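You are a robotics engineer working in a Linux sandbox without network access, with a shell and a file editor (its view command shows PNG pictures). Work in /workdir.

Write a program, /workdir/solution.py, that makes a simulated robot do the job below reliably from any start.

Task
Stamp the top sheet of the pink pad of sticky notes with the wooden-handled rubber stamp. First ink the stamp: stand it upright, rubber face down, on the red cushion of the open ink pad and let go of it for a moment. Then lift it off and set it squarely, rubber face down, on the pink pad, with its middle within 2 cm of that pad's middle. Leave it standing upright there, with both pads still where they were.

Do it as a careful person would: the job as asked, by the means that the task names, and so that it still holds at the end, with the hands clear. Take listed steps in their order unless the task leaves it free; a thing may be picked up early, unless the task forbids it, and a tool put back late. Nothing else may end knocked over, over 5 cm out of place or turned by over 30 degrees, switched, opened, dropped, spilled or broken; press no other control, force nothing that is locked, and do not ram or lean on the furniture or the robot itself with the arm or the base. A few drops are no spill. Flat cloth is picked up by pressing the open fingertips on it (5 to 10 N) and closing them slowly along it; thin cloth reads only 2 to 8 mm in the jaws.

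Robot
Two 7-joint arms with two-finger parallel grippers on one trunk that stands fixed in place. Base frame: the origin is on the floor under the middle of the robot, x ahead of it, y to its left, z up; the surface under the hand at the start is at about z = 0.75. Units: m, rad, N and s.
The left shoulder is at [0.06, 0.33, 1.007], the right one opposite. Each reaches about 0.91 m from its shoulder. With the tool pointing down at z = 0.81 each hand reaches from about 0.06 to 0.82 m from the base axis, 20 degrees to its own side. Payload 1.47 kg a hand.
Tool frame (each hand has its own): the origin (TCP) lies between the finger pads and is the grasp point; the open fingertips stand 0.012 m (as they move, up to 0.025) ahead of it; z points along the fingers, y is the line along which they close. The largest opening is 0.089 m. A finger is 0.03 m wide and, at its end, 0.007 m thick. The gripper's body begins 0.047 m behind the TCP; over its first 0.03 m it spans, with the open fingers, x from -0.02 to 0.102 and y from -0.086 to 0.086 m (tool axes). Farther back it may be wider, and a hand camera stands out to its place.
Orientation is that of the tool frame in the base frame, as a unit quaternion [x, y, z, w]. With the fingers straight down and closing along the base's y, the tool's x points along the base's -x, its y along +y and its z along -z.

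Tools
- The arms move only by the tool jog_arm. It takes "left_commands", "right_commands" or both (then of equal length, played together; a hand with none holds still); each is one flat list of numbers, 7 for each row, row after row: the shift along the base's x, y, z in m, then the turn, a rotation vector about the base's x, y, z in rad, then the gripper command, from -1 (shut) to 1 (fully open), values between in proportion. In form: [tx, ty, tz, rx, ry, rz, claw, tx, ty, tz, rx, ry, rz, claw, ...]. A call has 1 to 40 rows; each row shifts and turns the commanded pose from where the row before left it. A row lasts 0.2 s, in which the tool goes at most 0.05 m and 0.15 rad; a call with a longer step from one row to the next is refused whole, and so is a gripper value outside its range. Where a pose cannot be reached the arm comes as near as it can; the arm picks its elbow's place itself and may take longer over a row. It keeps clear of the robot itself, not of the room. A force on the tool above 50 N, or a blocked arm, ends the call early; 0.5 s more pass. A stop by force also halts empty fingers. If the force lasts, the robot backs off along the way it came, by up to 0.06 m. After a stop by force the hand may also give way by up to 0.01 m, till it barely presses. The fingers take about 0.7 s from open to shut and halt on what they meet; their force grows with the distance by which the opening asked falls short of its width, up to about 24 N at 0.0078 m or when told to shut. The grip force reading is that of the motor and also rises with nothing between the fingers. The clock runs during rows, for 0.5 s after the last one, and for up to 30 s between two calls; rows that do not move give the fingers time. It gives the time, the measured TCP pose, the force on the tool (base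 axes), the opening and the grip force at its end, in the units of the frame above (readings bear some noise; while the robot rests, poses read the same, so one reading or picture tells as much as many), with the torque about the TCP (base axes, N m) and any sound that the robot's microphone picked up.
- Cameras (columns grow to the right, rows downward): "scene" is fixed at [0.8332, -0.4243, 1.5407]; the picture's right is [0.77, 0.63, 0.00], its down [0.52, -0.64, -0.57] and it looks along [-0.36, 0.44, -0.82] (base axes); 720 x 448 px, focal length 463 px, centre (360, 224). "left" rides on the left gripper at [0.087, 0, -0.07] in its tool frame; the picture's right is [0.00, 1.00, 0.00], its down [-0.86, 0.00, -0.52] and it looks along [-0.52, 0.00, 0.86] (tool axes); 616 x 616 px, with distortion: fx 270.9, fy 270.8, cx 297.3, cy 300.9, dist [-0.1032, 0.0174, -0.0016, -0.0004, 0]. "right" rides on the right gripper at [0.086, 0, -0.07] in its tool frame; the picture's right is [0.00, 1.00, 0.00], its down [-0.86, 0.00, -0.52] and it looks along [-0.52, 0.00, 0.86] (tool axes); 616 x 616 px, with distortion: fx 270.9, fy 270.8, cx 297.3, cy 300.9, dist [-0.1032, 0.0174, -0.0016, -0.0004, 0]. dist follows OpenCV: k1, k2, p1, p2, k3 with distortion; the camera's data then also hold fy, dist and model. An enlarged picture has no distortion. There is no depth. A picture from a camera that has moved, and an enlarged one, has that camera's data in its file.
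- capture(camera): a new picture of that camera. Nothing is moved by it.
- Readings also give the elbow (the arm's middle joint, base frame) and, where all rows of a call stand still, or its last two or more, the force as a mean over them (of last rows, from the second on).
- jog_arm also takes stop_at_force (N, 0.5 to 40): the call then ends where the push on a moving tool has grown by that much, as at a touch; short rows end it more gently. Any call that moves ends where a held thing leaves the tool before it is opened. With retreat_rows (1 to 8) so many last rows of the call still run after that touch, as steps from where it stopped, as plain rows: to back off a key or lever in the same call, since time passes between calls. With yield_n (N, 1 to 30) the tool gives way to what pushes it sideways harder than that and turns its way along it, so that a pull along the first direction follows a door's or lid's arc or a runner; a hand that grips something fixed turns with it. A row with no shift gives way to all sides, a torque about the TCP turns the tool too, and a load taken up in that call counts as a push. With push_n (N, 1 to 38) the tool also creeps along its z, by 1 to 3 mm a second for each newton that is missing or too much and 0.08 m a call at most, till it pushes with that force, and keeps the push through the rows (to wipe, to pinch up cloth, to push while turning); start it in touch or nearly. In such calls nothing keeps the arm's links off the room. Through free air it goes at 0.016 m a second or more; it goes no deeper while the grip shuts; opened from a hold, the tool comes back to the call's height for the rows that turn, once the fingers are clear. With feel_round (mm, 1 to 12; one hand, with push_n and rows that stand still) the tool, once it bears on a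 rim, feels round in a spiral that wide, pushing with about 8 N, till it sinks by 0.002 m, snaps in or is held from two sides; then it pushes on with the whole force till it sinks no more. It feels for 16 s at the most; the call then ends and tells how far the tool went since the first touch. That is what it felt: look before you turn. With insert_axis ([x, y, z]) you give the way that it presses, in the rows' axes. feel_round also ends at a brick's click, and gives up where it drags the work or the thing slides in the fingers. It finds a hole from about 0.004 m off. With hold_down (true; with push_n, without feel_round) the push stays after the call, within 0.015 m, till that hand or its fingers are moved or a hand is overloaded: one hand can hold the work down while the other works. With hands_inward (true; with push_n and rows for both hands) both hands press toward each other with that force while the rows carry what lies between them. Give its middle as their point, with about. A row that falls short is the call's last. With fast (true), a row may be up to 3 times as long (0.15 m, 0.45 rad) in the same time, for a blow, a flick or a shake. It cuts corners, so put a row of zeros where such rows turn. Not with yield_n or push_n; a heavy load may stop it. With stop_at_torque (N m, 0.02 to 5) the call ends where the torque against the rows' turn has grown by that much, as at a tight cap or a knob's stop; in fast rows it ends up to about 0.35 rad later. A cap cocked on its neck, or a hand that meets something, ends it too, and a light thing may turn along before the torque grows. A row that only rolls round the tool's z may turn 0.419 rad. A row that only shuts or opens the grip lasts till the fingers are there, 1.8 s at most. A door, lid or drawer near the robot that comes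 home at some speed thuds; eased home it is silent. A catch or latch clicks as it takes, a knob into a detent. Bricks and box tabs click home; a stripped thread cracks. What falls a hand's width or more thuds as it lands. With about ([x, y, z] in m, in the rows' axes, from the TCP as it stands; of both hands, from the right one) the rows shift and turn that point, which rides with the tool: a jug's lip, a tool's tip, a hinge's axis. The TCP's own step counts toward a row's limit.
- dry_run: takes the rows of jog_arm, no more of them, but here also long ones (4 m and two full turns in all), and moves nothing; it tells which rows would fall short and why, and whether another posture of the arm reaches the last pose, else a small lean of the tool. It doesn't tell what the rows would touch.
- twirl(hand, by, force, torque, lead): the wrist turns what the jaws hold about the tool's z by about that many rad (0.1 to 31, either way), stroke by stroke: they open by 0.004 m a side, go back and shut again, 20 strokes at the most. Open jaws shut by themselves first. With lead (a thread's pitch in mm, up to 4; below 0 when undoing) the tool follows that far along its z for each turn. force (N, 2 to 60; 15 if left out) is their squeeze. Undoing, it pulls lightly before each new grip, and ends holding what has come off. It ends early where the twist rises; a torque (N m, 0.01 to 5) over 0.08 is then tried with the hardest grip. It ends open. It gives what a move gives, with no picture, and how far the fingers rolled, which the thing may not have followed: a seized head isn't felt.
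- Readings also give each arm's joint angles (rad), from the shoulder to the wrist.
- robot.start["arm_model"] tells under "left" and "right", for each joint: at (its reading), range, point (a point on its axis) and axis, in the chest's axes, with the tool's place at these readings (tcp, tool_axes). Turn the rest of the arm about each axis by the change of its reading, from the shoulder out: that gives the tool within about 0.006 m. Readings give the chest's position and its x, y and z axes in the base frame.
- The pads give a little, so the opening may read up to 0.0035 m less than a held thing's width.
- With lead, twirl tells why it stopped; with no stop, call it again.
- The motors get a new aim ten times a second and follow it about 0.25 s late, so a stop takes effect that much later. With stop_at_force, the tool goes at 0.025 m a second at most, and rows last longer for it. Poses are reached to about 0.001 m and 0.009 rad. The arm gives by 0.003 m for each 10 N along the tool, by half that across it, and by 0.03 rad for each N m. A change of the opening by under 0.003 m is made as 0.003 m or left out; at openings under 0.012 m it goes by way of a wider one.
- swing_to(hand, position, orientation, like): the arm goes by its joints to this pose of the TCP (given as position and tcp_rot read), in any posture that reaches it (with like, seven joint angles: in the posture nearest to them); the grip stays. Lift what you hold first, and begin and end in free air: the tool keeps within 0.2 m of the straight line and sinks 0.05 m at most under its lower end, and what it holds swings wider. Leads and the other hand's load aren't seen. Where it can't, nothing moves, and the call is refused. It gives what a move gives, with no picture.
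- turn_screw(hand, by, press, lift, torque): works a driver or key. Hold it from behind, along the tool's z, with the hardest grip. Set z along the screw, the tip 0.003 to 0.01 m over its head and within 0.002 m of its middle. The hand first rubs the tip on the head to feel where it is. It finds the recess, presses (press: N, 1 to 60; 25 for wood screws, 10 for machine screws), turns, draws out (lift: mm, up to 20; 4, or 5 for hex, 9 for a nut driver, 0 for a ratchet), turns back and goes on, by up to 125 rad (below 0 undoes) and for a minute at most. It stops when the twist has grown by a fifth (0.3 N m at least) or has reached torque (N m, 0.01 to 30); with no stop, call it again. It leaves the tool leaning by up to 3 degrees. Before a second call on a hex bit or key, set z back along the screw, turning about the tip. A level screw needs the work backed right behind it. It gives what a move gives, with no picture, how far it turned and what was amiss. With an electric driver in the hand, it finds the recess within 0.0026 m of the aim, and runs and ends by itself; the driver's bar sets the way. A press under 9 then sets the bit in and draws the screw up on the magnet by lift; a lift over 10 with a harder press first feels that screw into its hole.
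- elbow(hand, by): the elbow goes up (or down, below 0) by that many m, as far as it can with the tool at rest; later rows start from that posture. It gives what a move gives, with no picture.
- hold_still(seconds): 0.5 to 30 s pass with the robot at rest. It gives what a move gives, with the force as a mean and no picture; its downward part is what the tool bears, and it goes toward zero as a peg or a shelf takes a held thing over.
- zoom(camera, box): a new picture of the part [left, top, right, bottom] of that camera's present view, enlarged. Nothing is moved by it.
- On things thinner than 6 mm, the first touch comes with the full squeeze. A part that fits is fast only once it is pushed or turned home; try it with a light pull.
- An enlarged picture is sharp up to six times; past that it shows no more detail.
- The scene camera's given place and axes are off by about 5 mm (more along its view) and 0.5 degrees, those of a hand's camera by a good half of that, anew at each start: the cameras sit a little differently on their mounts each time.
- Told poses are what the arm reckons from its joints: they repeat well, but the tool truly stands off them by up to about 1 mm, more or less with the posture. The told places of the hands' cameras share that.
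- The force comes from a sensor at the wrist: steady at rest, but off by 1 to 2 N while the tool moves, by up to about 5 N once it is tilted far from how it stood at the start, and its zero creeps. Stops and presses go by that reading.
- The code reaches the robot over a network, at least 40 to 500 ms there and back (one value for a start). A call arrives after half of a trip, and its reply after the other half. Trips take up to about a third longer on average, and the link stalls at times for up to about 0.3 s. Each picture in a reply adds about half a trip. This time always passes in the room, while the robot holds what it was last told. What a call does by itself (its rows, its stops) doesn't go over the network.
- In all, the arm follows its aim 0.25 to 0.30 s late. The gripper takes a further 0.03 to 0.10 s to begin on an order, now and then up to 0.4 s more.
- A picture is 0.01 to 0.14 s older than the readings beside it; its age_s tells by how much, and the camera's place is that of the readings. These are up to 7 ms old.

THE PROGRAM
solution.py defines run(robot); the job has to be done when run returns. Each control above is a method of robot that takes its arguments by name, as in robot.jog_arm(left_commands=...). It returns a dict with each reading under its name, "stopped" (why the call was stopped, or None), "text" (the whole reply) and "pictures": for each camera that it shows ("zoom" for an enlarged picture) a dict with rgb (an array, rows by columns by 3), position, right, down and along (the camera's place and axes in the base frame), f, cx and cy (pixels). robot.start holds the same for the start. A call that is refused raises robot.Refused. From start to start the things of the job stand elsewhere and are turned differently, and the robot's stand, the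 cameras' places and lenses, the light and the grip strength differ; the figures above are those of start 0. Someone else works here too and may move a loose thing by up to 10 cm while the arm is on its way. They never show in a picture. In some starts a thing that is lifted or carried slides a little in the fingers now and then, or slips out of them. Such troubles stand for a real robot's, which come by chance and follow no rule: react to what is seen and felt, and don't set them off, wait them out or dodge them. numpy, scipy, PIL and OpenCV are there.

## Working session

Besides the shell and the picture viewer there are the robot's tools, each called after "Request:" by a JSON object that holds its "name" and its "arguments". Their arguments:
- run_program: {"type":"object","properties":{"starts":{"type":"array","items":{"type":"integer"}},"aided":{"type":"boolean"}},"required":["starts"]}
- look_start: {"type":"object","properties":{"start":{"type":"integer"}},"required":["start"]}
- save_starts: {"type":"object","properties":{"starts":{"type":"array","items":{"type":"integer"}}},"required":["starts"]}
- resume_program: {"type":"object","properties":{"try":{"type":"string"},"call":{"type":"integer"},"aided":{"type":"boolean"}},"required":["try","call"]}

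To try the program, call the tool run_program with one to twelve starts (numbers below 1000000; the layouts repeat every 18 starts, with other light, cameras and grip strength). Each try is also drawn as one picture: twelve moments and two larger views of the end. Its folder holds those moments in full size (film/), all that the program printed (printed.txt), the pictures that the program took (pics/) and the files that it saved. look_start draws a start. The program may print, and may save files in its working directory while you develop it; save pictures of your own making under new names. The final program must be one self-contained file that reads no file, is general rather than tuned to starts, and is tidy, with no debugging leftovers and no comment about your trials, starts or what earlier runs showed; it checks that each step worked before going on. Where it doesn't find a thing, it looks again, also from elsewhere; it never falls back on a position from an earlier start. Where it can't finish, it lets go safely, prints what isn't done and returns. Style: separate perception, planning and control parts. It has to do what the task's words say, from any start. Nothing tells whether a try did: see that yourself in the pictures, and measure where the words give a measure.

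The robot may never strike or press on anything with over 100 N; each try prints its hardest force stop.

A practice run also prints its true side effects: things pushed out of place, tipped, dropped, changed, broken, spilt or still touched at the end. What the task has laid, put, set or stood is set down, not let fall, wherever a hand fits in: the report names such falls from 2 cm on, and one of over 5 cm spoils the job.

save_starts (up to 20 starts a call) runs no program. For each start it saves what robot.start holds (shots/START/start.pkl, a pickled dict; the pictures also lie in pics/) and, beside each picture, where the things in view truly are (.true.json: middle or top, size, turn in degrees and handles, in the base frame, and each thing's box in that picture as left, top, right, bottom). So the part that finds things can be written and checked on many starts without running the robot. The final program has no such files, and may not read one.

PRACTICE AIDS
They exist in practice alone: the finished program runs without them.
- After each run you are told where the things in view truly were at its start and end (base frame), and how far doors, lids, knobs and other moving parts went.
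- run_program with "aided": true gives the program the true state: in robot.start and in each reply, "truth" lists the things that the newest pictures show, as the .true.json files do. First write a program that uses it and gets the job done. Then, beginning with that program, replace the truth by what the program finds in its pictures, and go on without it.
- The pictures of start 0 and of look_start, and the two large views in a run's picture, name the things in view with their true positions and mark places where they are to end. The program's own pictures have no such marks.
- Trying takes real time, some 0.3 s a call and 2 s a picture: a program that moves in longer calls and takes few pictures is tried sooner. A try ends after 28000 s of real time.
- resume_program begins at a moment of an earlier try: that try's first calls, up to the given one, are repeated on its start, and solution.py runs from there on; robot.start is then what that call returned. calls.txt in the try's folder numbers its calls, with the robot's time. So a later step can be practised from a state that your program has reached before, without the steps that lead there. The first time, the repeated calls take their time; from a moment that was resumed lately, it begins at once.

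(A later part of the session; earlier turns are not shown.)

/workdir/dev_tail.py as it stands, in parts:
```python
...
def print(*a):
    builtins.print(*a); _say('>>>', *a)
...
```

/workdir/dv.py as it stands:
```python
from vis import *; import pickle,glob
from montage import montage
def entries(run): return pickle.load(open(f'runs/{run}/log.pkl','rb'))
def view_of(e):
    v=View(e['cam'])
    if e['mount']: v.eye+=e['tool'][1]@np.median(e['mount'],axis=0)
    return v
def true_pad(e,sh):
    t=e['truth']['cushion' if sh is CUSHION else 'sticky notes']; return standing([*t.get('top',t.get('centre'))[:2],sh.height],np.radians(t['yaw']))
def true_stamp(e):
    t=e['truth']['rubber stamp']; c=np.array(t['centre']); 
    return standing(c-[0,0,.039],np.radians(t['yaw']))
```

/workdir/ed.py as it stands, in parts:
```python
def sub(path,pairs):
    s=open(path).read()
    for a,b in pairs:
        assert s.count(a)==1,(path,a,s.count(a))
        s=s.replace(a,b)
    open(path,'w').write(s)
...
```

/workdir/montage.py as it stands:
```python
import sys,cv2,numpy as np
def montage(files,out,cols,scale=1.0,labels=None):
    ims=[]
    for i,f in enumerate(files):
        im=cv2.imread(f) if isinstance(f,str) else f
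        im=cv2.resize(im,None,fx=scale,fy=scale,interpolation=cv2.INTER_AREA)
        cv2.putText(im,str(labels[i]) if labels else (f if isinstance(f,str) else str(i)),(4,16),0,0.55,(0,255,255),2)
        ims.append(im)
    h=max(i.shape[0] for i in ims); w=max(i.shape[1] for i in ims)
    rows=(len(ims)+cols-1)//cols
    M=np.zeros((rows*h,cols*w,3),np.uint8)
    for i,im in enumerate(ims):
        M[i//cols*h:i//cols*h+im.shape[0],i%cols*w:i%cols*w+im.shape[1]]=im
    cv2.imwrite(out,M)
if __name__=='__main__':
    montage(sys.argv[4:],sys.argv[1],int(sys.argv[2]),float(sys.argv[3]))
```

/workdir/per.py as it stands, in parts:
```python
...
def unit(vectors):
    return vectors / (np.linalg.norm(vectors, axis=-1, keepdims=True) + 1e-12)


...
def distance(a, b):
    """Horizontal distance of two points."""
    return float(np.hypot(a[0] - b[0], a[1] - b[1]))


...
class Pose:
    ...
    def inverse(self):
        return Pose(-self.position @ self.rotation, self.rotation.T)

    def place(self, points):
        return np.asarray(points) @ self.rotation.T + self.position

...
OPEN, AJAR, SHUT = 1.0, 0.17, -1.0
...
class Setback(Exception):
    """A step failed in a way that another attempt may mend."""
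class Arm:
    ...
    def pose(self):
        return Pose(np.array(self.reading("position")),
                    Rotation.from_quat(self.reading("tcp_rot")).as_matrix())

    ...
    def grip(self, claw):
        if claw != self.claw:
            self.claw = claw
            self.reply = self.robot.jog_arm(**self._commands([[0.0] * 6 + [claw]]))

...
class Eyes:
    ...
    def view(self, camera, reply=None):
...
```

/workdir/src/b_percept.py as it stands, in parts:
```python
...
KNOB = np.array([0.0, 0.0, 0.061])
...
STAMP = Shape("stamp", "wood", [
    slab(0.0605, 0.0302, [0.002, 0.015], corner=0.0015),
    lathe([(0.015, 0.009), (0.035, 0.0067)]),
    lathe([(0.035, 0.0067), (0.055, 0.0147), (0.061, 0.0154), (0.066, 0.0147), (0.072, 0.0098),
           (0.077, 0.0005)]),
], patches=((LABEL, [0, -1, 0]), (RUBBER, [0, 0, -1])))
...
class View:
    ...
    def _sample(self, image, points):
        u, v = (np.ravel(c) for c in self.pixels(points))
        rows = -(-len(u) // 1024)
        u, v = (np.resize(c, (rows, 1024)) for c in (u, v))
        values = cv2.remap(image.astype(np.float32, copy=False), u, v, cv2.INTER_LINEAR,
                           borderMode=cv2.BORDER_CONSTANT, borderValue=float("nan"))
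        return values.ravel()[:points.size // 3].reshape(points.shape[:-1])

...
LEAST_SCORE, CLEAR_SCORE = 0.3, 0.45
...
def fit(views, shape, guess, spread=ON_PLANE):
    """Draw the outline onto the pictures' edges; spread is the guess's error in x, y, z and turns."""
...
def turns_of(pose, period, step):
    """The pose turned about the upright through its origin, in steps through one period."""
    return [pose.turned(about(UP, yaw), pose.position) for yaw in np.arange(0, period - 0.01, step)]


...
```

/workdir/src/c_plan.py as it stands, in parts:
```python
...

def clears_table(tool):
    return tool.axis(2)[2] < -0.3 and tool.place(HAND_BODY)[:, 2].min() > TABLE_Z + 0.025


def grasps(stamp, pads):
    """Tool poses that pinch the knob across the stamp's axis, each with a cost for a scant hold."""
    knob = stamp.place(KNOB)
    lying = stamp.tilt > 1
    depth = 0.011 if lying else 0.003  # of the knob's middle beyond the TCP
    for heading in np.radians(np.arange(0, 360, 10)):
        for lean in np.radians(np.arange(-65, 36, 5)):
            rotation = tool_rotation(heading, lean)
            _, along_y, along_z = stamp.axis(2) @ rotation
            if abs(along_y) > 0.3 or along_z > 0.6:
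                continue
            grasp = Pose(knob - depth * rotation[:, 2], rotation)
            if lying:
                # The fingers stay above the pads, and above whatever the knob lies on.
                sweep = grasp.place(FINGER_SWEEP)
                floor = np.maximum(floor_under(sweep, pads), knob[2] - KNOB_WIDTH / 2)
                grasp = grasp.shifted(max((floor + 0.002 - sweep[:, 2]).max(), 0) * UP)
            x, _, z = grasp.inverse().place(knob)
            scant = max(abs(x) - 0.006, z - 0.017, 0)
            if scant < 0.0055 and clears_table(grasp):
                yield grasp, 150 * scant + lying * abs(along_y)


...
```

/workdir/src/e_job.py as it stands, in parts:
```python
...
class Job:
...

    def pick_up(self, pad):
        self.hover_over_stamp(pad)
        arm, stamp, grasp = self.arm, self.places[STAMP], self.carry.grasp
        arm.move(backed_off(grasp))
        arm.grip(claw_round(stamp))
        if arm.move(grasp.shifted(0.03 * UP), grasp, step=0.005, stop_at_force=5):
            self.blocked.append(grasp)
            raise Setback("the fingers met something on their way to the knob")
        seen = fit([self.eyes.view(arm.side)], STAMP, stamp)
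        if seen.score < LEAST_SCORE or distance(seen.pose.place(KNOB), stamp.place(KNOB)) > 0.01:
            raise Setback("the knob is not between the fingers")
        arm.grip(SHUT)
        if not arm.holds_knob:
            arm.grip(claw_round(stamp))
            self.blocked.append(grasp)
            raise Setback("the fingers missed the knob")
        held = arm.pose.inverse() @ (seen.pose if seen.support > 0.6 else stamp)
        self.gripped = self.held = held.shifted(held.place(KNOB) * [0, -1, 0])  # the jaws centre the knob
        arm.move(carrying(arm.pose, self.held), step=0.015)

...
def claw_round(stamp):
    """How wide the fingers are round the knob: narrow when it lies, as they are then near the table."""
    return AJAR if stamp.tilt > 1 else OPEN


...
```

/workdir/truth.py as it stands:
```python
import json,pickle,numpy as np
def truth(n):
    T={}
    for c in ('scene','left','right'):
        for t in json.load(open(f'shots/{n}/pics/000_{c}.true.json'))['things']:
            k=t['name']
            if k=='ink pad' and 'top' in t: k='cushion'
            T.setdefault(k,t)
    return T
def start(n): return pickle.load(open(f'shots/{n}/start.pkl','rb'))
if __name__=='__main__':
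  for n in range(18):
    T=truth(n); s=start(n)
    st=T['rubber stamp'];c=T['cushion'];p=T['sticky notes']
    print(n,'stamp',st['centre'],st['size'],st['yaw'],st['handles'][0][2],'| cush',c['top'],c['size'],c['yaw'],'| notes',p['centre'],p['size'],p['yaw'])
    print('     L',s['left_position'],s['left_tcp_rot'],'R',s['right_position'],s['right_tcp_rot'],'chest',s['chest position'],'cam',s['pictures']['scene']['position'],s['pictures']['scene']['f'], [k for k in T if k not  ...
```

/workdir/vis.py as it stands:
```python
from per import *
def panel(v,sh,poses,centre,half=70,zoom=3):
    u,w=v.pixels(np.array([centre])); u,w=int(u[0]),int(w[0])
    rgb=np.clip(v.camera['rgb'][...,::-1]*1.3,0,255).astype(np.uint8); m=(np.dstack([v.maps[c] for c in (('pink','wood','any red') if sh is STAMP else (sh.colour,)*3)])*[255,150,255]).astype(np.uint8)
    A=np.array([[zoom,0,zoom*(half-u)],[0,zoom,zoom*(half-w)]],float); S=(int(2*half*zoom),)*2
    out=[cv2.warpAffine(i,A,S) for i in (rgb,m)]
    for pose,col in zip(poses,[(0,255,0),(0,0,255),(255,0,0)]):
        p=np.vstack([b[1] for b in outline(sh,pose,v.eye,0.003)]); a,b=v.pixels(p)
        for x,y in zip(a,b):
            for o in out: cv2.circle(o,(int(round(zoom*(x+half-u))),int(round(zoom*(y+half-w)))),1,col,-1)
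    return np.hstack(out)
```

```bash
cd /workdir && cat dev_tail.py && cat lg.sh brief.sh && ls runs | tail -15 && cat runs/012_start14/printed.txt | cut -c1-200 | head -90
```

```text
# ================= development logging only
import builtins, pickle, sys as _sys, time as _time
_log = open('log.txt', 'w'); _LOG = []; _T = {}; _J = []
def _say(*a): builtins.print(*a, file=_log, flush=True)
def print(*a):
    builtins.print(*a); _say('>>>', *a)
def _truth(r):
    for t in r.get('truth', []):
        _T['cushion' if 'top' in t and t['name'] == 'ink pad' else t['name']] = t
def _who():
    f = _sys._getframe(2); names = []
    while f:
        if isinstance(f.f_locals.get('self'), Job) and f.f_code.co_name != 'w': names.append(f.f_code.co_name)
        f = f.f_back
    return '<'.join(names[:2])
class _Proxy:
    def __init__(s, robot): s.r = robot; s.start = robot.start; s.Refused = robot.Refused; s.n = 0; _truth(robot.start)
    def __getattr__(s, name):
        def call(**k):
            who = _who()
            try: r = getattr(s.r, name)(**k)
            except s.Refused as e:
                s.n += 1; _say(s.n, name, who, 'REFUSED', str(e)[:300]); raise
            s.n += 1; _truth(r)
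            side = k.get('hand') or next((x[:-9] for x in k if x.endswith('_commands')), None)
            if name == 'capture':
                a = _J[0].arms.get(k['camera'])
                _LOG.append(dict(tag=who, n=s.n, camera=k['camera'], cam=r['pictures'][k['camera']], truth={k: dict(v) for k, v in _T.items()}, tool=a and (a.pose.position, a.pose.rotation, a.claw),
                                 held=_J[0].gripped and (_J[0].gripped.position, _J[0].gripped.rotation), mount=a and list(_J[0].eyes.mount_errors[a.side])))
                st = _T.get('rubber stamp')
                _say(s.n, 'capture', k['camera'], who, st and ('TRUE stamp', st['centre'], st['yaw'], st['tilt'], st['handles'][0], 'cush', _T['cushion']['top'][:2], _T['cushion']['yaw'], 'notes', _T['sticky notes']['centre'][:2], _T['sticky notes']['yaw']))
            elif name == 'dry_run': _say(s.n, 'dry', who, r['text'][:200].replace('\n', ' '))
            elif side: _say(s.n, name[:5], side[0], who, 't', r['time'], np.round(r[side + '_position'], 3).tolist(), 'j', np.round(r[side + '_joint angles'], 2).tolist(), 'open', r[side + '_opening'], r[side + '_finger_force'], 'F', r[side + '_contact_force'], 'STOP ' + r['stopped'][:90] if r['stopped'] else '', *[l for l in r['text'].split('\n') if 'sound' in l.lower() or 'heard' in l.lower()])
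            return r
        return call
def _est(name, shape, pose):
    t = _T.get({'stamp': 'rubber stamp', 'ink cushion': 'cushion', 'pink pad': 'sticky notes'}[shape.name])
    line = f'      est {name} {shape.name} {pose.position.round(3).tolist()} yaw {np.degrees(pose.yaw):.0f} tilt {np.degrees(pose.tilt):.0f}'
    if t:
        e = (pose.place([0, 0, 0.039]) - t['centre'] if shape is STAMP else np.append(pose.position[:2] - t.get('top', t.get('centre'))[:2], 0)) * 1000
        line += f' ERR {e.round(0).astype(int).tolist()} {np.degrees(wrap(pose.yaw - np.radians(t["yaw"]), min(shape.period, np.pi))):.0f}'
    return line
_locate, _held_stamp, _choose = locate, held_stamp, Job.choose_carry
def locate(views, shape, families, area):
    s = _locate(views, shape, families, area)
    _say(_est('locate%d' % len(views), shape, s.pose) + ' score %.2f/%.2f' % (s.score, s.support) if s else '      est none ' + shape.name); return s
_resting = resting_stamp
def resting_stamp(views, area):
    s = _resting(views, area)
    t = _T.get('rubber stamp')
    _say(_est('resting', STAMP, s) + ' knob err %s true tilt %s score %.2f' % (((s.place(KNOB) - t['handles'][0]) * 1000).round().astype(int).tolist(), t['tilt'], judge(views, STAMP, s).score) if s else '      est none resting'); return s
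def held_stamp(view, expected, axis):
    s = _held_stamp(view, expected, axis)
    _say(_est('prior', STAMP, expected)); _say(_est('held', STAMP, s)); return s
def w(self, pad):
    c = _choose(self, pad); r = self.arm.reach
    _say('      plan', c.side, 'heading %.0f lean %.0f->%.0f wind %.2f->%.2f slack %.3f %.3f cost %.2f' % (np.degrees(c.grasp.yaw), np.degrees(c.grasp.lean), np.degrees(c.release.lean), r.wind(c.grasp), r.wind(c.release), r.slack(c.grasp), r.slack(c.release), c.cost)); return c
Job.choose_carry = w
_init, _run = Job.__init__, run
def _new_init(self, robot):
    _J.append(self); _init(self, robot)
Job.__init__ = _new_init
def _before(robot): pass
def run(robot):
    t0 = _time.process_time()
    try:
        p = _Proxy(robot); _before(p); _run(p)
    finally:
        _say('cpu', round(_time.process_time() - t0, 1)); pickle.dump(_LOG, open('log.pkl', 'wb'))
# lg.sh run from to : compact log
sed -e "s/'TRUE stamp', /T/; s/<stand_stamp_on//; s/, /,/g; s/ j \[[^]]*\]//; s/every row is in reach/ok/; s/stopped in row//; s/,'cush'.*//; s/ t [0-9.]* / /; s/<_topple//" runs/$1/log.txt | grep -v "est prior" | grep -v " dry .* ok" | sed -n "$2,$3p" | cut -c1-150
sh lg.sh $1 1 900 | sed -n '/LAID/,$p' | grep -E "resting|plan|>>>|STOP|capture .* (pick_up|inspect)|REFUSED|short" | awk '/capture .* inspect/{c++; if(c%2==0) next} /plan/{if(p) next} {p=/plan/; print}' | sed 's/ERR \[[^]]*\] [-0-9]* //; s/(right hand): the force on the tool changed.*//; s/  */ /g' | head -${2:-60}
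011_start5
011_start6
011_start7
011_start8
011_start9
012_start10
012_start11
012_start12
012_start13
012_start14
012_start4
012_start5
012_start6
012_start7
012_start9
laying stopped in row 23 (right hand): the held thing left the tool; the commanded pose is now the measured one
Trying again: laid
Done: the inked stamp stands on the pink pad.
```

```bash
cd /workdir && sh lg.sh 012_start14 1 900 | grep -n -B12 -A14 "ERR \[-2[0-9]\|-90$\|-90 score" | head -90; echo ------; sh lg.sh 012_start9 1 900 | grep -E "held|put_on|touch_down|check_standing|>>>|locate1 stamp" | head -50
```

```text
17->>> laying  23 (right hand): the held thing left the tool; the commanded pose is now the measured one
18-13 jog_a r free_hand [0.635,-0.067,0.97] open 0.0 20.1 F [-0.7,0.0,-0.4] 
19-14 jog_a r free_hand [0.635,-0.066,0.97] open 0.0888 0.0 F [-0.4,0.4,0.4] 
20-=========== LAID
21->>> Trying again: laid
22-15 swing r inspect [0.556,-0.053,0.97] open 0.0888 0.1 F [0.1,-0.3,-0.2] 
23-16 jog_a r inspect [0.557,-0.053,0.901] open 0.0888 0.1 F [0.6,-1.2,-0.3] 
24-17 capture right inspect (T[0.646,-0.113,0.789],-17.0,0,[0.646,-0.113,0.811]
25-      est locate1 ink cushion [0.612,0.13,0.764] yaw 36 tilt 0 ERR [0,0,0] 0 score 0.97/0.81
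26-      est locate1 pink pad [0.819,-0.124,0.76] yaw 18 tilt 0 ERR [-1,1,0] -0 score 0.62/0.63
27-18 jog_a r inspect [0.603,-0.163,0.899] open 0.0888 0.0 F [0.0,-0.5,-0.6] 
28-19 capture right inspect (T[0.646,-0.113,0.789],-17.0,0,[0.646,-0.113,0.811]
29:      est locate1 ink cushion [0.585,0.134,0.764] yaw 126 tilt 0 ERR [-27,4,0] -90 score 0.35/0.35
30-      est locate1 pink pad [0.819,-0.124,0.76] yaw 18 tilt 0 ERR [-1,1,0] -0 score 0.59/0.61
31-      est resting stamp [0.646,-0.112,0.75] yaw -17 tilt 0 ERR [0,1,0] -0 knob err [0,1,0] true tilt 0 score 0.75
32-20 jog_a r choose_carry<hover_over_stamp [0.604,-0.164,0.971] open 0.0888 0.1 F [0.1,-0.2,-0.4] 
33-21 swing r choose_carry<hover_over_stamp [0.575,-0.138,0.97] open 0.0888 0.1 F [0.0,0.3,-0.3] 
34-      plan right heading -50 lean 15->15 wind 1.91->2.51 slack 0.117 0.054 cost 0.57
35-23 jog_a r hover_over_stamp<pick_up [0.633,-0.096,0.893] open 0.0888 0.0 F [0.4,0.0,-0.1] 
36-24 capture right hover_over_stamp<pick_up (T[0.646,-0.113,0.789],-17.0,0,[0.646,-0.113,0.811]
37-      est locate1 stamp [0.643,-0.114,0.75] yaw -18 tilt 0 ERR [-3,-1,0] -1 score 0.74/0.86
38-      plan right heading -50 lean 15->15 wind 1.91->2.52 slack 0.120 0.055 cost 0.41
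39-26 jog_a r pick_up [0.629,-0.097,0.891] open 0.0888 0.1 F [0.4,0.0,-0.5] 
40-27 jog_a r pick_up [0.644,-0.113,0.815] open 0.0888 0.1 F [0.0,-0.1,-0.1] 
41-28 capture right pick_up (T[0.646,-0.113,0.789],-17.0,0,[0.646,-0.113,0.811]
42-29 jog_a r pick_up [0.643,-0.113,0.815] open 0.0312 27.9 F [-0.4,-0.2,0.2] 
43-30 jog_a r pick_up [0.643,-0.113,0.856] open 0.0312 27.9 F [0.2,-0.2,-0.9] 
------
      est locate1 stamp [0.406,0.016,0.75] yaw -84 tilt 0 ERR [-1,1,0] 1 score 0.87/0.83
>>> Trying again: laid
      est locate1 stamp [0.589,-0.035,0.776] yaw 15 tilt 96 ERR [2,-6,-2] -9 score 0.62/0.57
      est held stamp [0.61,-0.013,0.792] yaw -125 tilt 0 ERR [-3,2,-5] 5
37 jog_a r put_on [0.619,-0.024,0.831] open 0.0304 24.4 F [0.2,0.2,0.2] STOP  7 (right hand): the force on the tool changed by as much as was asked; t
38 jog_a r put_on [0.62,-0.024,0.831] open 0.0304 25.0 F [-0.6,-0.1,3.1] 
39 capture right check_hold<put_on (T[0.615,-0.015,0.806],-134.0,8,[0.612,-0.015,0.828]
      est held stamp [0.619,-0.019,0.768] yaw -130 tilt 8 ERR [0,-1,1] 4
40 jog_a r let_go<put_on [0.62,-0.024,0.829] open 0.0884 0.1 F [-0.1,0.6,0.4] 
41 jog_a r let_go<put_on [0.634,-0.069,0.893] open 0.0884 0.0 F [-0.4,0.3,-0.1] 
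42 capture right check_standing (T[0.614,-0.018,0.803],-127.0,0,[0.614,-0.018,0.825]
      est locate1 stamp [0.612,-0.019,0.764] yaw -126 tilt 0 ERR [-2,-1,0] 1 score 0.84/0.74
      est locate1 stamp [0.615,-0.018,0.764] yaw -127 tilt 0 ERR [1,0,0] 0 score 0.86/0.67
      est held stamp [0.591,-0.28,0.792] yaw -140 tilt 0 ERR [-1,0,0] -0
57 jog_a r put_on [0.594,-0.282,0.823] open 0.0312 25.0 F [-0.2,0.2,1.0] STOP  8 (right hand): the force on the tool changed by as much as was asked; 
58 jog_a r put_on [0.594,-0.282,0.823] open 0.0312 25.1 F [-1.1,0.4,4.1] 
59 capture right check_hold<put_on (T[0.593,-0.281,0.799],-140.0,0,[0.593,-0.281,0.821]
      est held stamp [0.593,-0.28,0.76] yaw -140 tilt 0 ERR [0,1,0] -0
60 jog_a r let_go<put_on [0.594,-0.282,0.823] open 0.0888 0.0 F [-0.3,0.0,0.2] 
61 jog_a r let_go<put_on [0.602,-0.293,0.9] open 0.0888 0.0 F [-0.4,0.1,0.1] 
62 capture right check_standing (T[0.593,-0.281,0.799],-140.0,0,[0.593,-0.281,0.821]
      est locate1 stamp [0.593,-0.28,0.76] yaw -140 tilt 0 ERR [0,1,0] 0 score 0.75/0.69
>>> Done: the inked stamp stands on the pink pad.
```

```bash
cd /workdir && cat t17.py t20.py ed.py; cat runs/012_start7/log.txt | sed -e "s/'TRUE stamp', /T/; s/ j \[[^]]*\]//" | cut -c1-230 | grep -v "est \|dry\|plan" | head -30
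```

```text
from dv import *; import sys
ims=[];lab=[]
for a in sys.argv[1:]:
    run,n=a.split(':'); e=[e for e in entries(run) if e['n']==int(n)][0]; v=view_of(e); p=true_stamp(e)
    s=locate([v],STAMP,[rests_like(STAMP,p)],around(p.position,.06))
    print(a,[(round(x.score,2),round(np.degrees(x.pose.yaw-p.yaw))) for x in [fit([v],STAMP,q) for q in turns_of(p,7,np.pi)[:2]]+[s]])
    ims.append(panel(v,STAMP,[s.pose],p.position+[0,0,.02],60,2.5)); lab.append(a)
montage(ims,'pics/m.png',2,1,lab)
from dv import *; import sys
ims=[];lab=[]
for a in sys.argv[1:]:
    run,n=a.split(':'); e=[e for e in entries(run) if e['n']==int(n)][0]; v=view_of(e); c=np.array(e['truth']['rubber stamp']['handles'][0])
    ims.append(panel(v,STAMP,[],c,200,.75)); lab.append(a)
montage(ims,'pics/m.png',2,1,lab)
def sub(path,pairs):
    s=open(path).read()
    for a,b in pairs:
        assert s.count(a)==1,(path,a,s.count(a))
        s=s.replace(a,b)
    open(path,'w').write(s)
def between(path,a,b,new):
    s=open(path).read(); i=s.index(a); j=s.index(b,i); open(path,'w').write(s[:i]+new+s[j:])
1 swing l park<use t 10.6 [0.31, 0.4, 1.06] open 0.0888 0.0 F [-0.1, -0.2, 0.1] 
2 swing r choose_carry<hover_over_stamp t 14.5 [0.507, -0.01, 0.97] open 0.0888 0.0 F [0.2, 0.0, 0.0] 
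4 jog_a r hover_over_stamp<pick_up t 17.1 [0.586, 0.053, 0.847] open 0.0888 0.0 F [1.0, 0.9, -0.3] 
5 capture right hover_over_stamp<pick_up (T[0.647, 0.09, 0.789], -85.0, 0, [0.647, 0.09, 0.811], 'cush', [0.432, 0.132], -90.0, 'notes', [0.74, -0.031], 143.0)
7 jog_a r pick_up<_topple t 18.9 [0.592, 0.041, 0.845] open 0.0888 0.1 F [0.5, 0.9, -0.4] 
8 jog_a r pick_up<_topple t 24.0 [0.648, 0.088, 0.812] open 0.0888 0.0 F [0.5, 1.0, -0.5] 
9 capture right pick_up<_topple (T[0.647, 0.09, 0.789], -85.0, 0, [0.647, 0.09, 0.811], 'cush', [0.432, 0.132], -90.0, 'notes', [0.74, -0.031], 143.0)
10 jog_a r pick_up<_topple t 26.2 [0.648, 0.088, 0.812] open 0.0314 28.4 F [0.5, 1.0, -0.1] 
11 jog_a r pick_up<_topple t 27.5 [0.647, 0.088, 0.854] open 0.0314 28.1 F [0.7, 1.1, -0.9] 
12 jog_a r carry_over<_topple t 36.2 [0.437, 0.088, 0.824] open 0.0314 27.6 F [0.5, 0.3, -0.7] 
13 jog_a r carry_over<_topple t 37.2 [0.432, 0.088, 0.822] open 0.0314 28.1 F [0.5, 0.6, -0.9] 
14 jog_a r _topple t 38.6 [0.429, 0.087, 0.806] open 0.0314 28.0 F [0.3, 0.4, -0.7] 
15 jog_a r _topple t 39.9 [0.429, 0.087, 0.806] open 0.0891 0.3 F [0.1, 1.3, 1.7] 
16 jog_a r free_hand<_topple t 41.5 [0.428, 0.087, 0.97] open 0.0888 0.2 F [0.2, 0.6, -0.2] 
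=========== LAID
>>> Trying again: laid
17 swing r inspect<stand_stamp_on t 45.0 [0.364, 0.115, 0.97] open 0.0888 0.1 F [0.2, 0.4, 0.0] 
18 jog_a r inspect<stand_stamp_on t 46.1 [0.363, 0.116, 0.9] open 0.0888 0.1 F [0.1, 0.3, 0.3] 
19 capture right inspect<stand_stamp_on (T[0.425, 0.106, 0.781], 162.0, 90, [0.419, 0.085, 0.781], 'cush', [0.416, 0.134], -93.0, 'notes', [0.74, -0.031], 143.0)
20 jog_a r inspect<stand_stamp_on t 47.8 [0.455, 0.037, 0.9] open 0.0888 0.0 F [0.1, 0.4, 0.2] 
21 capture right inspect<stand_stamp_on (T[0.425, 0.106, 0.781], 162.0, 90, [0.419, 0.085, 0.781], 'cush', [0.416, 0.134], -93.0, 'notes', [0.74, -0.031], 143.0)
22 jog_a r choose_carry<hover_over_stamp t 51.1 [0.455, 0.036, 0.971] open 0.0888 0.1 F [0.1, 0.1, -0.2] 
23 swing r choose_carry<hover_over_stamp t 52.3 [0.414, 0.076, 0.97] open 0.0888 0.1 F [0.3, 0.8, 0.1] 
25 jog_a r hover_over_stamp<pick_up t 55.0 [0.391, 0.008, 0.826] open 0.0888 0.1 F [0.3, 1.2, -0.4] 
26 capture right hover_over_stamp<pick_up (T[0.425, 0.106, 0.781], 162.0, 90, [0.419, 0.085, 0.781], 'cush', [0.416, 0.134], -93.0, 'notes', [0.74, -0.031], 143.0)
28 jog_a r pick_up<stand_stamp_on t 56.7 [0.405, 0.005, 0.824] open 0.0888 0.0 F [0.4, 1.1, 0.0] 
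29 jog_a r pick_up<stand_stamp_on t 57.9 [0.405, 0.005, 0.824] open 0.0521 0.1 F [0.4, 1.1, 0.0] 
30 jog_a r pick_up<stand_stamp_on t 63.0 [0.419, 0.078, 0.791] open 0.0521 0.0 F [0.5, 1.3, 0.1] 
31 capture right pick_up<stand_stamp_on (T[0.425, 0.106, 0.781], 162.0, 90, [0.419, 0.085, 0.781], 'cush', [0.416, 0.134], -93.0, 'notes', [0.74, -0.031], 143.0)
32 jog_a r pick_up<stand_stamp_on t 64.3 [0.418, 0.078, 0.791] open 0.0307 28.3 F [0.6, 1.3, 0.0] 
```

```bash
cd /workdir && cp -r src src_v8 && python3 - <<'E'
from ed import *
sub('src/e_job.py',[
('''    def pick_up(self, pad):
''','''    def stamp_at_fingers(self):
        """The stamp's pose as the hand sees it just before it grips."""
        stamp = self.places[STAMP]
        seen = fit([self.eyes.view(self.arm.side)], STAMP, stamp)
        if lies(stamp) and seen.score < CLEAR_SCORE:
            return stamp  # its block may hide the rest
        if seen.score < LEAST_SCORE or distance(seen.pose.place(KNOB), stamp.place(KNOB)) > 0.01:
            raise Setback("the knob is not between the fingers")
        return seen.pose if seen.support > 0.6 else stamp

    def pick_up(self, pad):
'''),
('''        seen = fit([self.eyes.view(arm.side)], STAMP, stamp)
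        if seen.score < LEAST_SCORE or distance(seen.pose.place(KNOB), stamp.place(KNOB)) > 0.01:
            raise Setback("the knob is not between the fingers")
        arm.grip(SHUT)
''','''        stamp = self.stamp_at_fingers()
        arm.grip(SHUT)
'''),
("held = arm.pose.inverse() @ (seen.pose if seen.support > 0.6 else stamp)","held = arm.pose.inverse() @ stamp"),
("AJAR if stamp.tilt > 1 else OPEN","AJAR if lies(stamp) else OPEN"),
])
sub('src/c_plan.py',[
("    lying = stamp.tilt > 1\n","    lying = lies(stamp)\n"),
('''def clears_table(tool):''','''def lies(stamp):
    return stamp.tilt > 1


def clears_table(tool):'''),
])
E
cat t15.py; sh build.sh; python3 t15.py 5 '01[012]_*' 2>&1 | tail -30
```

```text
from dv import *; import sys,time
ims=[];lab=[]
for pat in sys.argv[2:]:
  for f in sorted(glob.glob(f'runs/{pat}/log.pkl')):
    E=[e for e in pickle.load(open(f,'rb')) if e['tag'].startswith('inspect')]
    for a,b in zip(E[::2],E[1::2]):
        V=[view_of(a),view_of(b)]; t=b['truth']['rubber stamp']; t0=time.time()
        s=resting_stamp(V,around(np.array(t['centre'])+[.03,-.02,0],.13))
        name=f[5:-8]+':%d'%a['n']
        if s is None: print(name,'NONE',t['centre'],t['tilt']); P=[]
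        else:
            P=[s]; ax=unit(np.subtract(t['handles'][0],t['centre']))
            print(name,'tilt',t['tilt'],'z',t['handles'][0][2],'knob err',((s.place(KNOB)-t['handles'][0])*1000).round().astype(int),'axis err %.0f'%np.degrees(np.arccos(min(1,ax@s.axis(2)))),'dtilt %.0f'%(np.degrees(s.tilt)-t['tilt']),'scores',[round(judge([v],STAMP,s).score,2) for v in V],'sup %.2f'%judge(V,STAMP,s).support,'%.1fs'%(time.time()-t0))
        if sys.argv[1]=='all' or s is None or judge(V,STAMP,s).score<float(sys.argv[1]):
            ims.append(np.hstack([panel(v,STAMP,P,np.array(t['centre']),75,2) for v in V])); lab.append(name)
if ims: montage(ims[:4],'pics/m.png',1,1,lab)
011_start1:45 tilt 0 z 0.811 knob err [-2 -1  0] axis err 0 dtilt 0 scores [0.61, 0.62] sup 0.65 2.3s
011_start2:40 tilt 0 z 0.821 knob err [0 0 1] axis err 0 dtilt 0 scores [0.75, 0.87] sup 0.67 2.8s
011_start4:45 tilt 0 z 0.811 knob err [2 2 4] axis err 0 dtilt 0 scores [0.72, 0.79] sup 0.85 2.5s
011_start6:41 tilt 0 z 0.811 knob err [ 1 -3  3] axis err 0 dtilt 0 scores [0.66, 0.91] sup 0.69 2.6s
011_start7:18 tilt 0 z 0.811 knob err [1 0 1] axis err 0 dtilt 0 scores [0.53, 0.79] sup 0.61 2.7s
011_start8:39 tilt 89 z 0.766 knob err [ 0  3 -3] axis err 3 dtilt 3 scores [0.78, 0.89] sup 0.83 3.2s
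011_start8:50 tilt 89 z 0.766 knob err [-1  2 -4] axis err 4 dtilt 5 scores [0.76, 0.89] sup 0.81 3.5s
011_start9:39 tilt 0 z 0.811 knob err [ 1 -2  3] axis err 0 dtilt 0 scores [0.73, 0.82] sup 0.72 3.5s
012_start10:40 tilt 98 z 0.769 knob err [-2  1  1] axis err 5 dtilt -5 scores [0.53, 0.57] sup 0.53 4.0s
012_start10:68 tilt 89 z 0.766 knob err [-3  1 -1] axis err 3 dtilt 3 scores [0.42, 0.48] sup 0.41 4.6s
012_start10:79 tilt 89 z 0.766 knob err [16  9 52] axis err 90 dtilt -89 scores [0.37, 0.39] sup 0.36 3.8s
012_start11:30 tilt 0 z 0.825 knob err [-1 -2  2] axis err 0 dtilt 0 scores [0.96, 0.99] sup 0.91 3.3s
012_start12:39 tilt 89 z 0.766 knob err [-4  4 -2] axis err 3 dtilt -2 scores [0.51, 0.82] sup 0.62 3.2s
012_start13:44 tilt 89 z 0.766 knob err [1 0 0] axis err 1 dtilt 2 scores [0.83, 0.6] sup 0.67 3.2s
012_start13:68 tilt 89 z 0.766 knob err [-2 -1 -2] axis err 3 dtilt 4 scores [0.61, 0.56] sup 0.57 3.9s
012_start14:17 tilt 0 z 0.811 knob err [1 1 0] axis err 0 dtilt 0 scores [0.7, 0.79] sup 0.91 3.3s
012_start4:40 tilt 89 z 0.766 knob err [2 5 1] axis err 2 dtilt -0 scores [0.52, 0.81] sup 0.59 2.7s
012_start5:18 tilt 89 z 0.766 knob err [2 0 2] axis err 2 dtilt 3 scores [0.5, 0.76] sup 0.60 2.9s
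012_start5:38 tilt 89 z 0.766 knob err [2 0 2] axis err 1 dtilt 1 scores [0.47, 0.72] sup 0.53 3.7s
012_start5:55 tilt 89 z 0.766 knob err [2 0 2] axis err 1 dtilt 0 scores [0.56, 0.82] sup 0.64 3.5s
012_start5:72 tilt 89 z 0.766 knob err [2 0 2] axis err 2 dtilt 2 scores [0.53, 0.78] sup 0.62 3.5s
012_start5:88 tilt 89 z 0.766 knob err [ 2 -1  6] axis err 6 dtilt -5 scores [0.63, 0.76] sup 0.66 3.4s
012_start5:114 tilt 89 z 0.766 knob err [0 0 1] axis err 1 dtilt 0 scores [0.46, 0.78] sup 0.61 3.5s
012_start5:137 tilt 0 z 0.811 knob err [1 1 1] axis err 0 dtilt 0 scores [0.7, 0.81] sup 0.87 3.5s
012_start6:18 tilt 107 z 0.765 knob err [ 1  1 -1] axis err 6 dtilt -5 scores [0.5, 0.61] sup 0.61 2.7s
012_start6:35 tilt 107 z 0.765 knob err [ 1  1 -2] axis err 6 dtilt -6 scores [0.47, 0.74] sup 0.65 2.8s
012_start6:59 tilt 89 z 0.766 knob err [1 1 1] axis err 3 dtilt -2 scores [0.62, 0.71] sup 0.71 3.3s
012_start6:75 tilt 89 z 0.766 knob err [1 1 0] axis err 3 dtilt -2 scores [0.6, 0.69] sup 0.67 3.3s
012_start7:19 tilt 90 z 0.781 knob err [-1  0 -1] axis err 4 dtilt -3 scores [0.66, 0.81] sup 0.71 2.5s
012_start9:18 tilt 102 z 0.769 knob err [ 1 -1  1] axis err 8 dtilt -6 scores [0.83, 0.51] sup 0.67 2.4s
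```

```bash
cd /workdir && python3 t15.py 0.46 '012_start10' >/dev/null; sh brief.sh 012_start10 40
```

```text
>>> Trying again: laid
40 capture right inspect (T[0.735,-0.163,0.772],-162.0,98,[0.742,-0.184,0.769]
 est resting stamp [0.72,-0.127,0.775] yaw -48 tilt 96 knob err [-1,0,0] true tilt 98 score 0.66
 plan right heading 110 lean 15->15 wind -1.43->-2.67 slack 0.016 0.030 cost 2.67
48 dry choose_carry<hover_over_stamp right hand would fall short: row 4,5,6,7,8,9,10,11,12,13,14,15 (row 4: the arm is stretched; short by 0.004 m and
51 dry choose_carry<hover_over_stamp right hand would fall short: row 5,6,7,8,9,10,11,12,13,14,15,16 (row 5: the arm is stretched; short by 0.003 m an
 plan right heading 110 lean 15->15 wind -1.43->-2.67 slack 0.015 0.029 cost 2.57
56 capture right pick_up (T[0.735,-0.163,0.772],-162.0,98,[0.742,-0.184,0.769]
60 jog_a r put_aside [0.801,-0.229,0.782] open 0.0313 25.9 F [-0.4,-0.2,0.9] STOP 11 
>>> Trying again: the fallen stamp needs another grip
68 capture right inspect (T[0.823,-0.216,0.766],126.0,89,[0.806,-0.229,0.766]
 est resting stamp [0.82,-0.219,0.757] yaw 28 tilt 0 knob err [14,10,52] true tilt 89 score 0.42
 plan right heading -30 lean 35->35 wind 2.47->2.02 slack 0.057 0.102 cost 1.22
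>>> Trying again: the stamp is not where it was seen
79 capture right inspect (T[0.823,-0.216,0.766],126.0,89,[0.806,-0.229,0.766]
 est resting stamp [0.853,-0.193,0.768] yaw -62 tilt 91 knob err [-2,0,0] true tilt 89 score 0.46
 plan right heading -150 lean -65->26 wind 0.39->1.45 slack 0.129 0.052 cost 0.97
91 capture right pick_up (T[0.823,-0.216,0.766],126.0,89,[0.806,-0.229,0.766]
98 jog_a r put_on [0.731,-0.296,0.834] open 0.0304 26.2 F [-0.1,0.0,0.5] STOP 8 
>>> Done: the inked stamp stands on the pink pad.
```

View /workdir/pics/m.png

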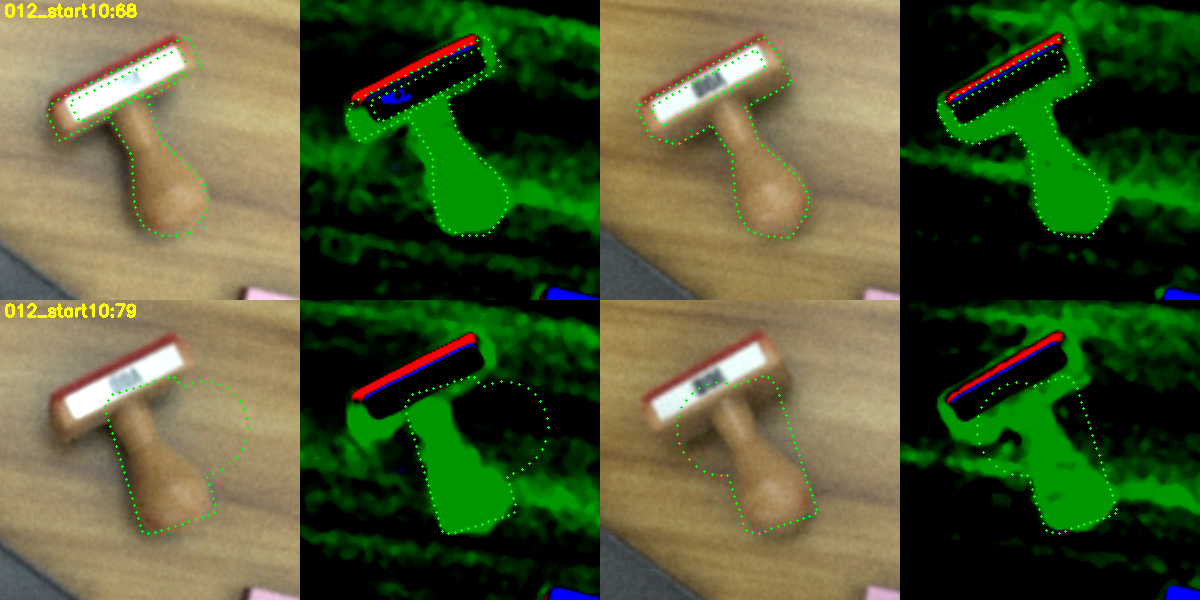

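```bash
cd /workdir && cat dv.py t16.py t14.py; nproc
```

```text
from vis import *; import pickle,glob
from montage import montage
def entries(run): return pickle.load(open(f'runs/{run}/log.pkl','rb'))
def view_of(e):
    v=View(e['cam'])
    if e['mount']: v.eye+=e['tool'][1]@np.median(e['mount'],axis=0)
    return v
def true_pad(e,sh):
    t=e['truth']['cushion' if sh is CUSHION else 'sticky notes']; return standing([*t.get('top',t.get('centre'))[:2],sh.height],np.radians(t['yaw']))
def true_stamp(e):
    t=e['truth']['rubber stamp']; c=np.array(t['centre']); 
    return standing(c-[0,0,.039],np.radians(t['yaw']))
# stamp detection in logged hand views with an upright stamp (hover, between fingers, held)
from dv import *; import sys,collections
from multiprocessing import Pool
def one(f):
    cv2.setNumThreads(1); rng=np.random.default_rng(0); out=[]; seen=collections.Counter()
    for e in pickle.load(open(f,'rb')):
        k=e['tag'].split('<')[0]
        if k not in('hover_over_stamp','pick_up','check_hold','check_standing') or e['truth']['rubber stamp']['tilt']>1 or seen[k]>=3: continue
        if '006_start22' in f and e['n']>60: continue
        seen[k]+=1; v=view_of(e); p=true_stamp(e)
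        if k in('pick_up','check_hold'): s=fit([v],STAMP,p.turned(about(UP,rng.normal(0,.04)),p.position).shifted(rng.normal(0,.002,3)*[1,1,0]))
        else: s=locate([v],STAMP,[rests_like(STAMP,standing(p.position,rng.random()))],around(p.position+rng.normal(0,.01,3),.06))
        out.append((k,f[5:-8],e['n'],[s.score,s.support,1000*distance(s.pose.position,p.position),abs(np.degrees(wrap(s.pose.yaw-p.yaw,np.pi)))] if s else [0,0,99,99]))
    return out
with Pool(2) as p: R=sum(p.map(one,sorted(sum((glob.glob(f'runs/{a}/log.pkl') for a in sys.argv[1:]),[]))),[])
for k in sorted({r[0] for r in R}):
    r=np.array([x[3] for x in R if x[0]==k]); print(k,len(r),'min',r.min(0).round(2)[:2],'p5',np.percentile(r,5,axis=0).round(2)[:2],'med',np.median(r,0).round(2),'p95',np.percentile(r,95,axis=0).round(1)[2:],'max',r.max(0).round(1)[2:])
B=[x for x in R if x[3][0]<.45 or x[3][2]>6 or x[3][3]>5]; print([(x[1],x[2],np.round(x[3],2).tolist()) for x in B][:8])
import sys,os,numpy as np
from per import *
from truth import *
from multiprocessing import Pool
def one(n):
    cv2.setNumThreads(1)
    T=truth(n); s=start(n); out=[]
    for c in ('scene','left','right'):
        v=View(s['pictures'][c])
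        for sh,t,key in ((STAMP,T['rubber stamp'],'centre'),(CUSHION,T['cushion'],'top'),(NOTES,T['sticky notes'],'centre')):
            if sh.colour not in sys.argv[1]: continue
            S=search(v,sh,upright_rests(sh),*WORK_AREA)
            good=[x.score for x in S if distance(x.pose.position,t[key])<.025]; bad=[x.score for x in S if distance(x.pose.position,t[key])>=.025]
            out.append((sh.colour,c,n,max(good+[0]),max(bad+[0])))
    return out
with Pool(2) as p: R=sum(p.map(one,sorted(map(int,os.listdir('shots')))),[])
for col in sys.argv[1].split(','):
    for cams in (('scene',),('left','right')):
        r=np.array([x[2:] for x in R if x[0]==col and x[1] in cams])
        print(col,cams[0],'found',(r[:,1]>.3).sum(),'of',len(r),'true pct',np.percentile(r[:,1],[0,10,25,50]).round(2),'false',[(int(a),round(b,2)) for a,_,b in r[np.argsort(-r[:,2])[:3]]])
    best={}
    for x in R:
        if x[0]==col: best[x[2]]=max(best.get(x[2],0),x[3])
    print('  worst starts',sorted(((round(v,2),k) for k,v in best.items()))[:5])
2
```

```bash
cd /workdir && (python3 t16.py '009_*' '008_*' '012_*' 2>&1 | cut -c1-400) ; python3 - <<'E'
from dv import *
# colour of the label in several views
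for run,n in (('012_start10',68),('012_start10',79),('012_start14',24),('012_start14',28),('012_start9',42),('012_start9',62),('012_start11',30),('011_start4',45),('011_start6',41),('011_start1',45)):
    e=[e for e in entries(run) if e['n']==n][0]; v=view_of(e)
    if e['truth']['rubber stamp']['tilt']>1: continue
    p=true_stamp(e)
    for q in turns_of(p,7,np.pi)[:2]:
        if unit(q.inverse().place(v.eye))[1]<-.1:
            pts=q.place(np.array([[x,-.015,.0095] for x in (-.02,-.016,.016,.02)]))
            rgb=v.camera['rgb'].astype(np.float32)
            c=np.array([v._sample(rgb[...,k],pts) for k in range(3)]).T.mean(0)
            tab=np.median(rgb.reshape(-1,3),0)
            print(run,n,c.round(),tab,'rr %.2f br %.2f'%(np.log(c[0]/c[1])-np.log(tab[0]/tab[1]),np.log(c[2]/c[1])-np.log(tab[2]/tab[1])))
E
```

```text
check_hold 20 min [0.43 0.48] p5 [0.55 0.54] med [0.69 0.68 2.06 0.66] p95 [4.9 2.6] max [6.1 4.2]
check_standing 20 min [0.56 0.59] p5 [0.67 0.59] med [0.81 0.7  2.94 0.47] p95 [6.  2.7] max [6.4 6.3]
hover_over_stamp 24 min [0.66 0.62] p5 [0.74 0.63] med [0.83 0.83 2.65 0.51] p95 [5.1 1.5] max [6.3 2.2]
pick_up 22 min [0.54 0.63] p5 [0.62 0.64] med [0.82 0.85 1.85 0.44] p95 [5.3 1.4] max [5.9 2. ]
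[('012_start10', 103, [0.56, 0.59, 6.02, 1.93]), ('012_start11', 37, [0.82, 0.8, 6.29, 0.42]), ('012_start11', 53, [0.76, 0.61, 6.38, 0.13]), ('012_start13', 89, [0.43, 0.48, 0.34, 2.48]), ('012_start14', 60, [0.79, 0.59, 1.3, 6.32]), ('012_start5', 157, [0.81, 0.63, 6.13, 0.74])]
012_start14 24 [72. 54. 34.] [116.  89.  56.] rr 0.03 br 0.02
012_start14 28 [66. 45. 22.] [109.  87.  53.] rr 0.15 br -0.22
012_start9 42 [83. 55. 30.] [110.  83.  42.] rr 0.12 br 0.07
012_start9 62 [107.  70.  44.] [127.  98.  56.] rr 0.16 br 0.10
012_start11 30 [57. 12.  8.] [124.  96.  60.] rr 1.27 br 0.08
011_start4 45 [83. 59. 33.] [104.  82.  49.] rr 0.10 br -0.06
011_start6 41 [38. 29. 19.] [114.  92.  58.] rr 0.03 br 0.01
011_start1 45 [83. 68. 50.] [109.  87.  58.] rr -0.02 br 0.10
```

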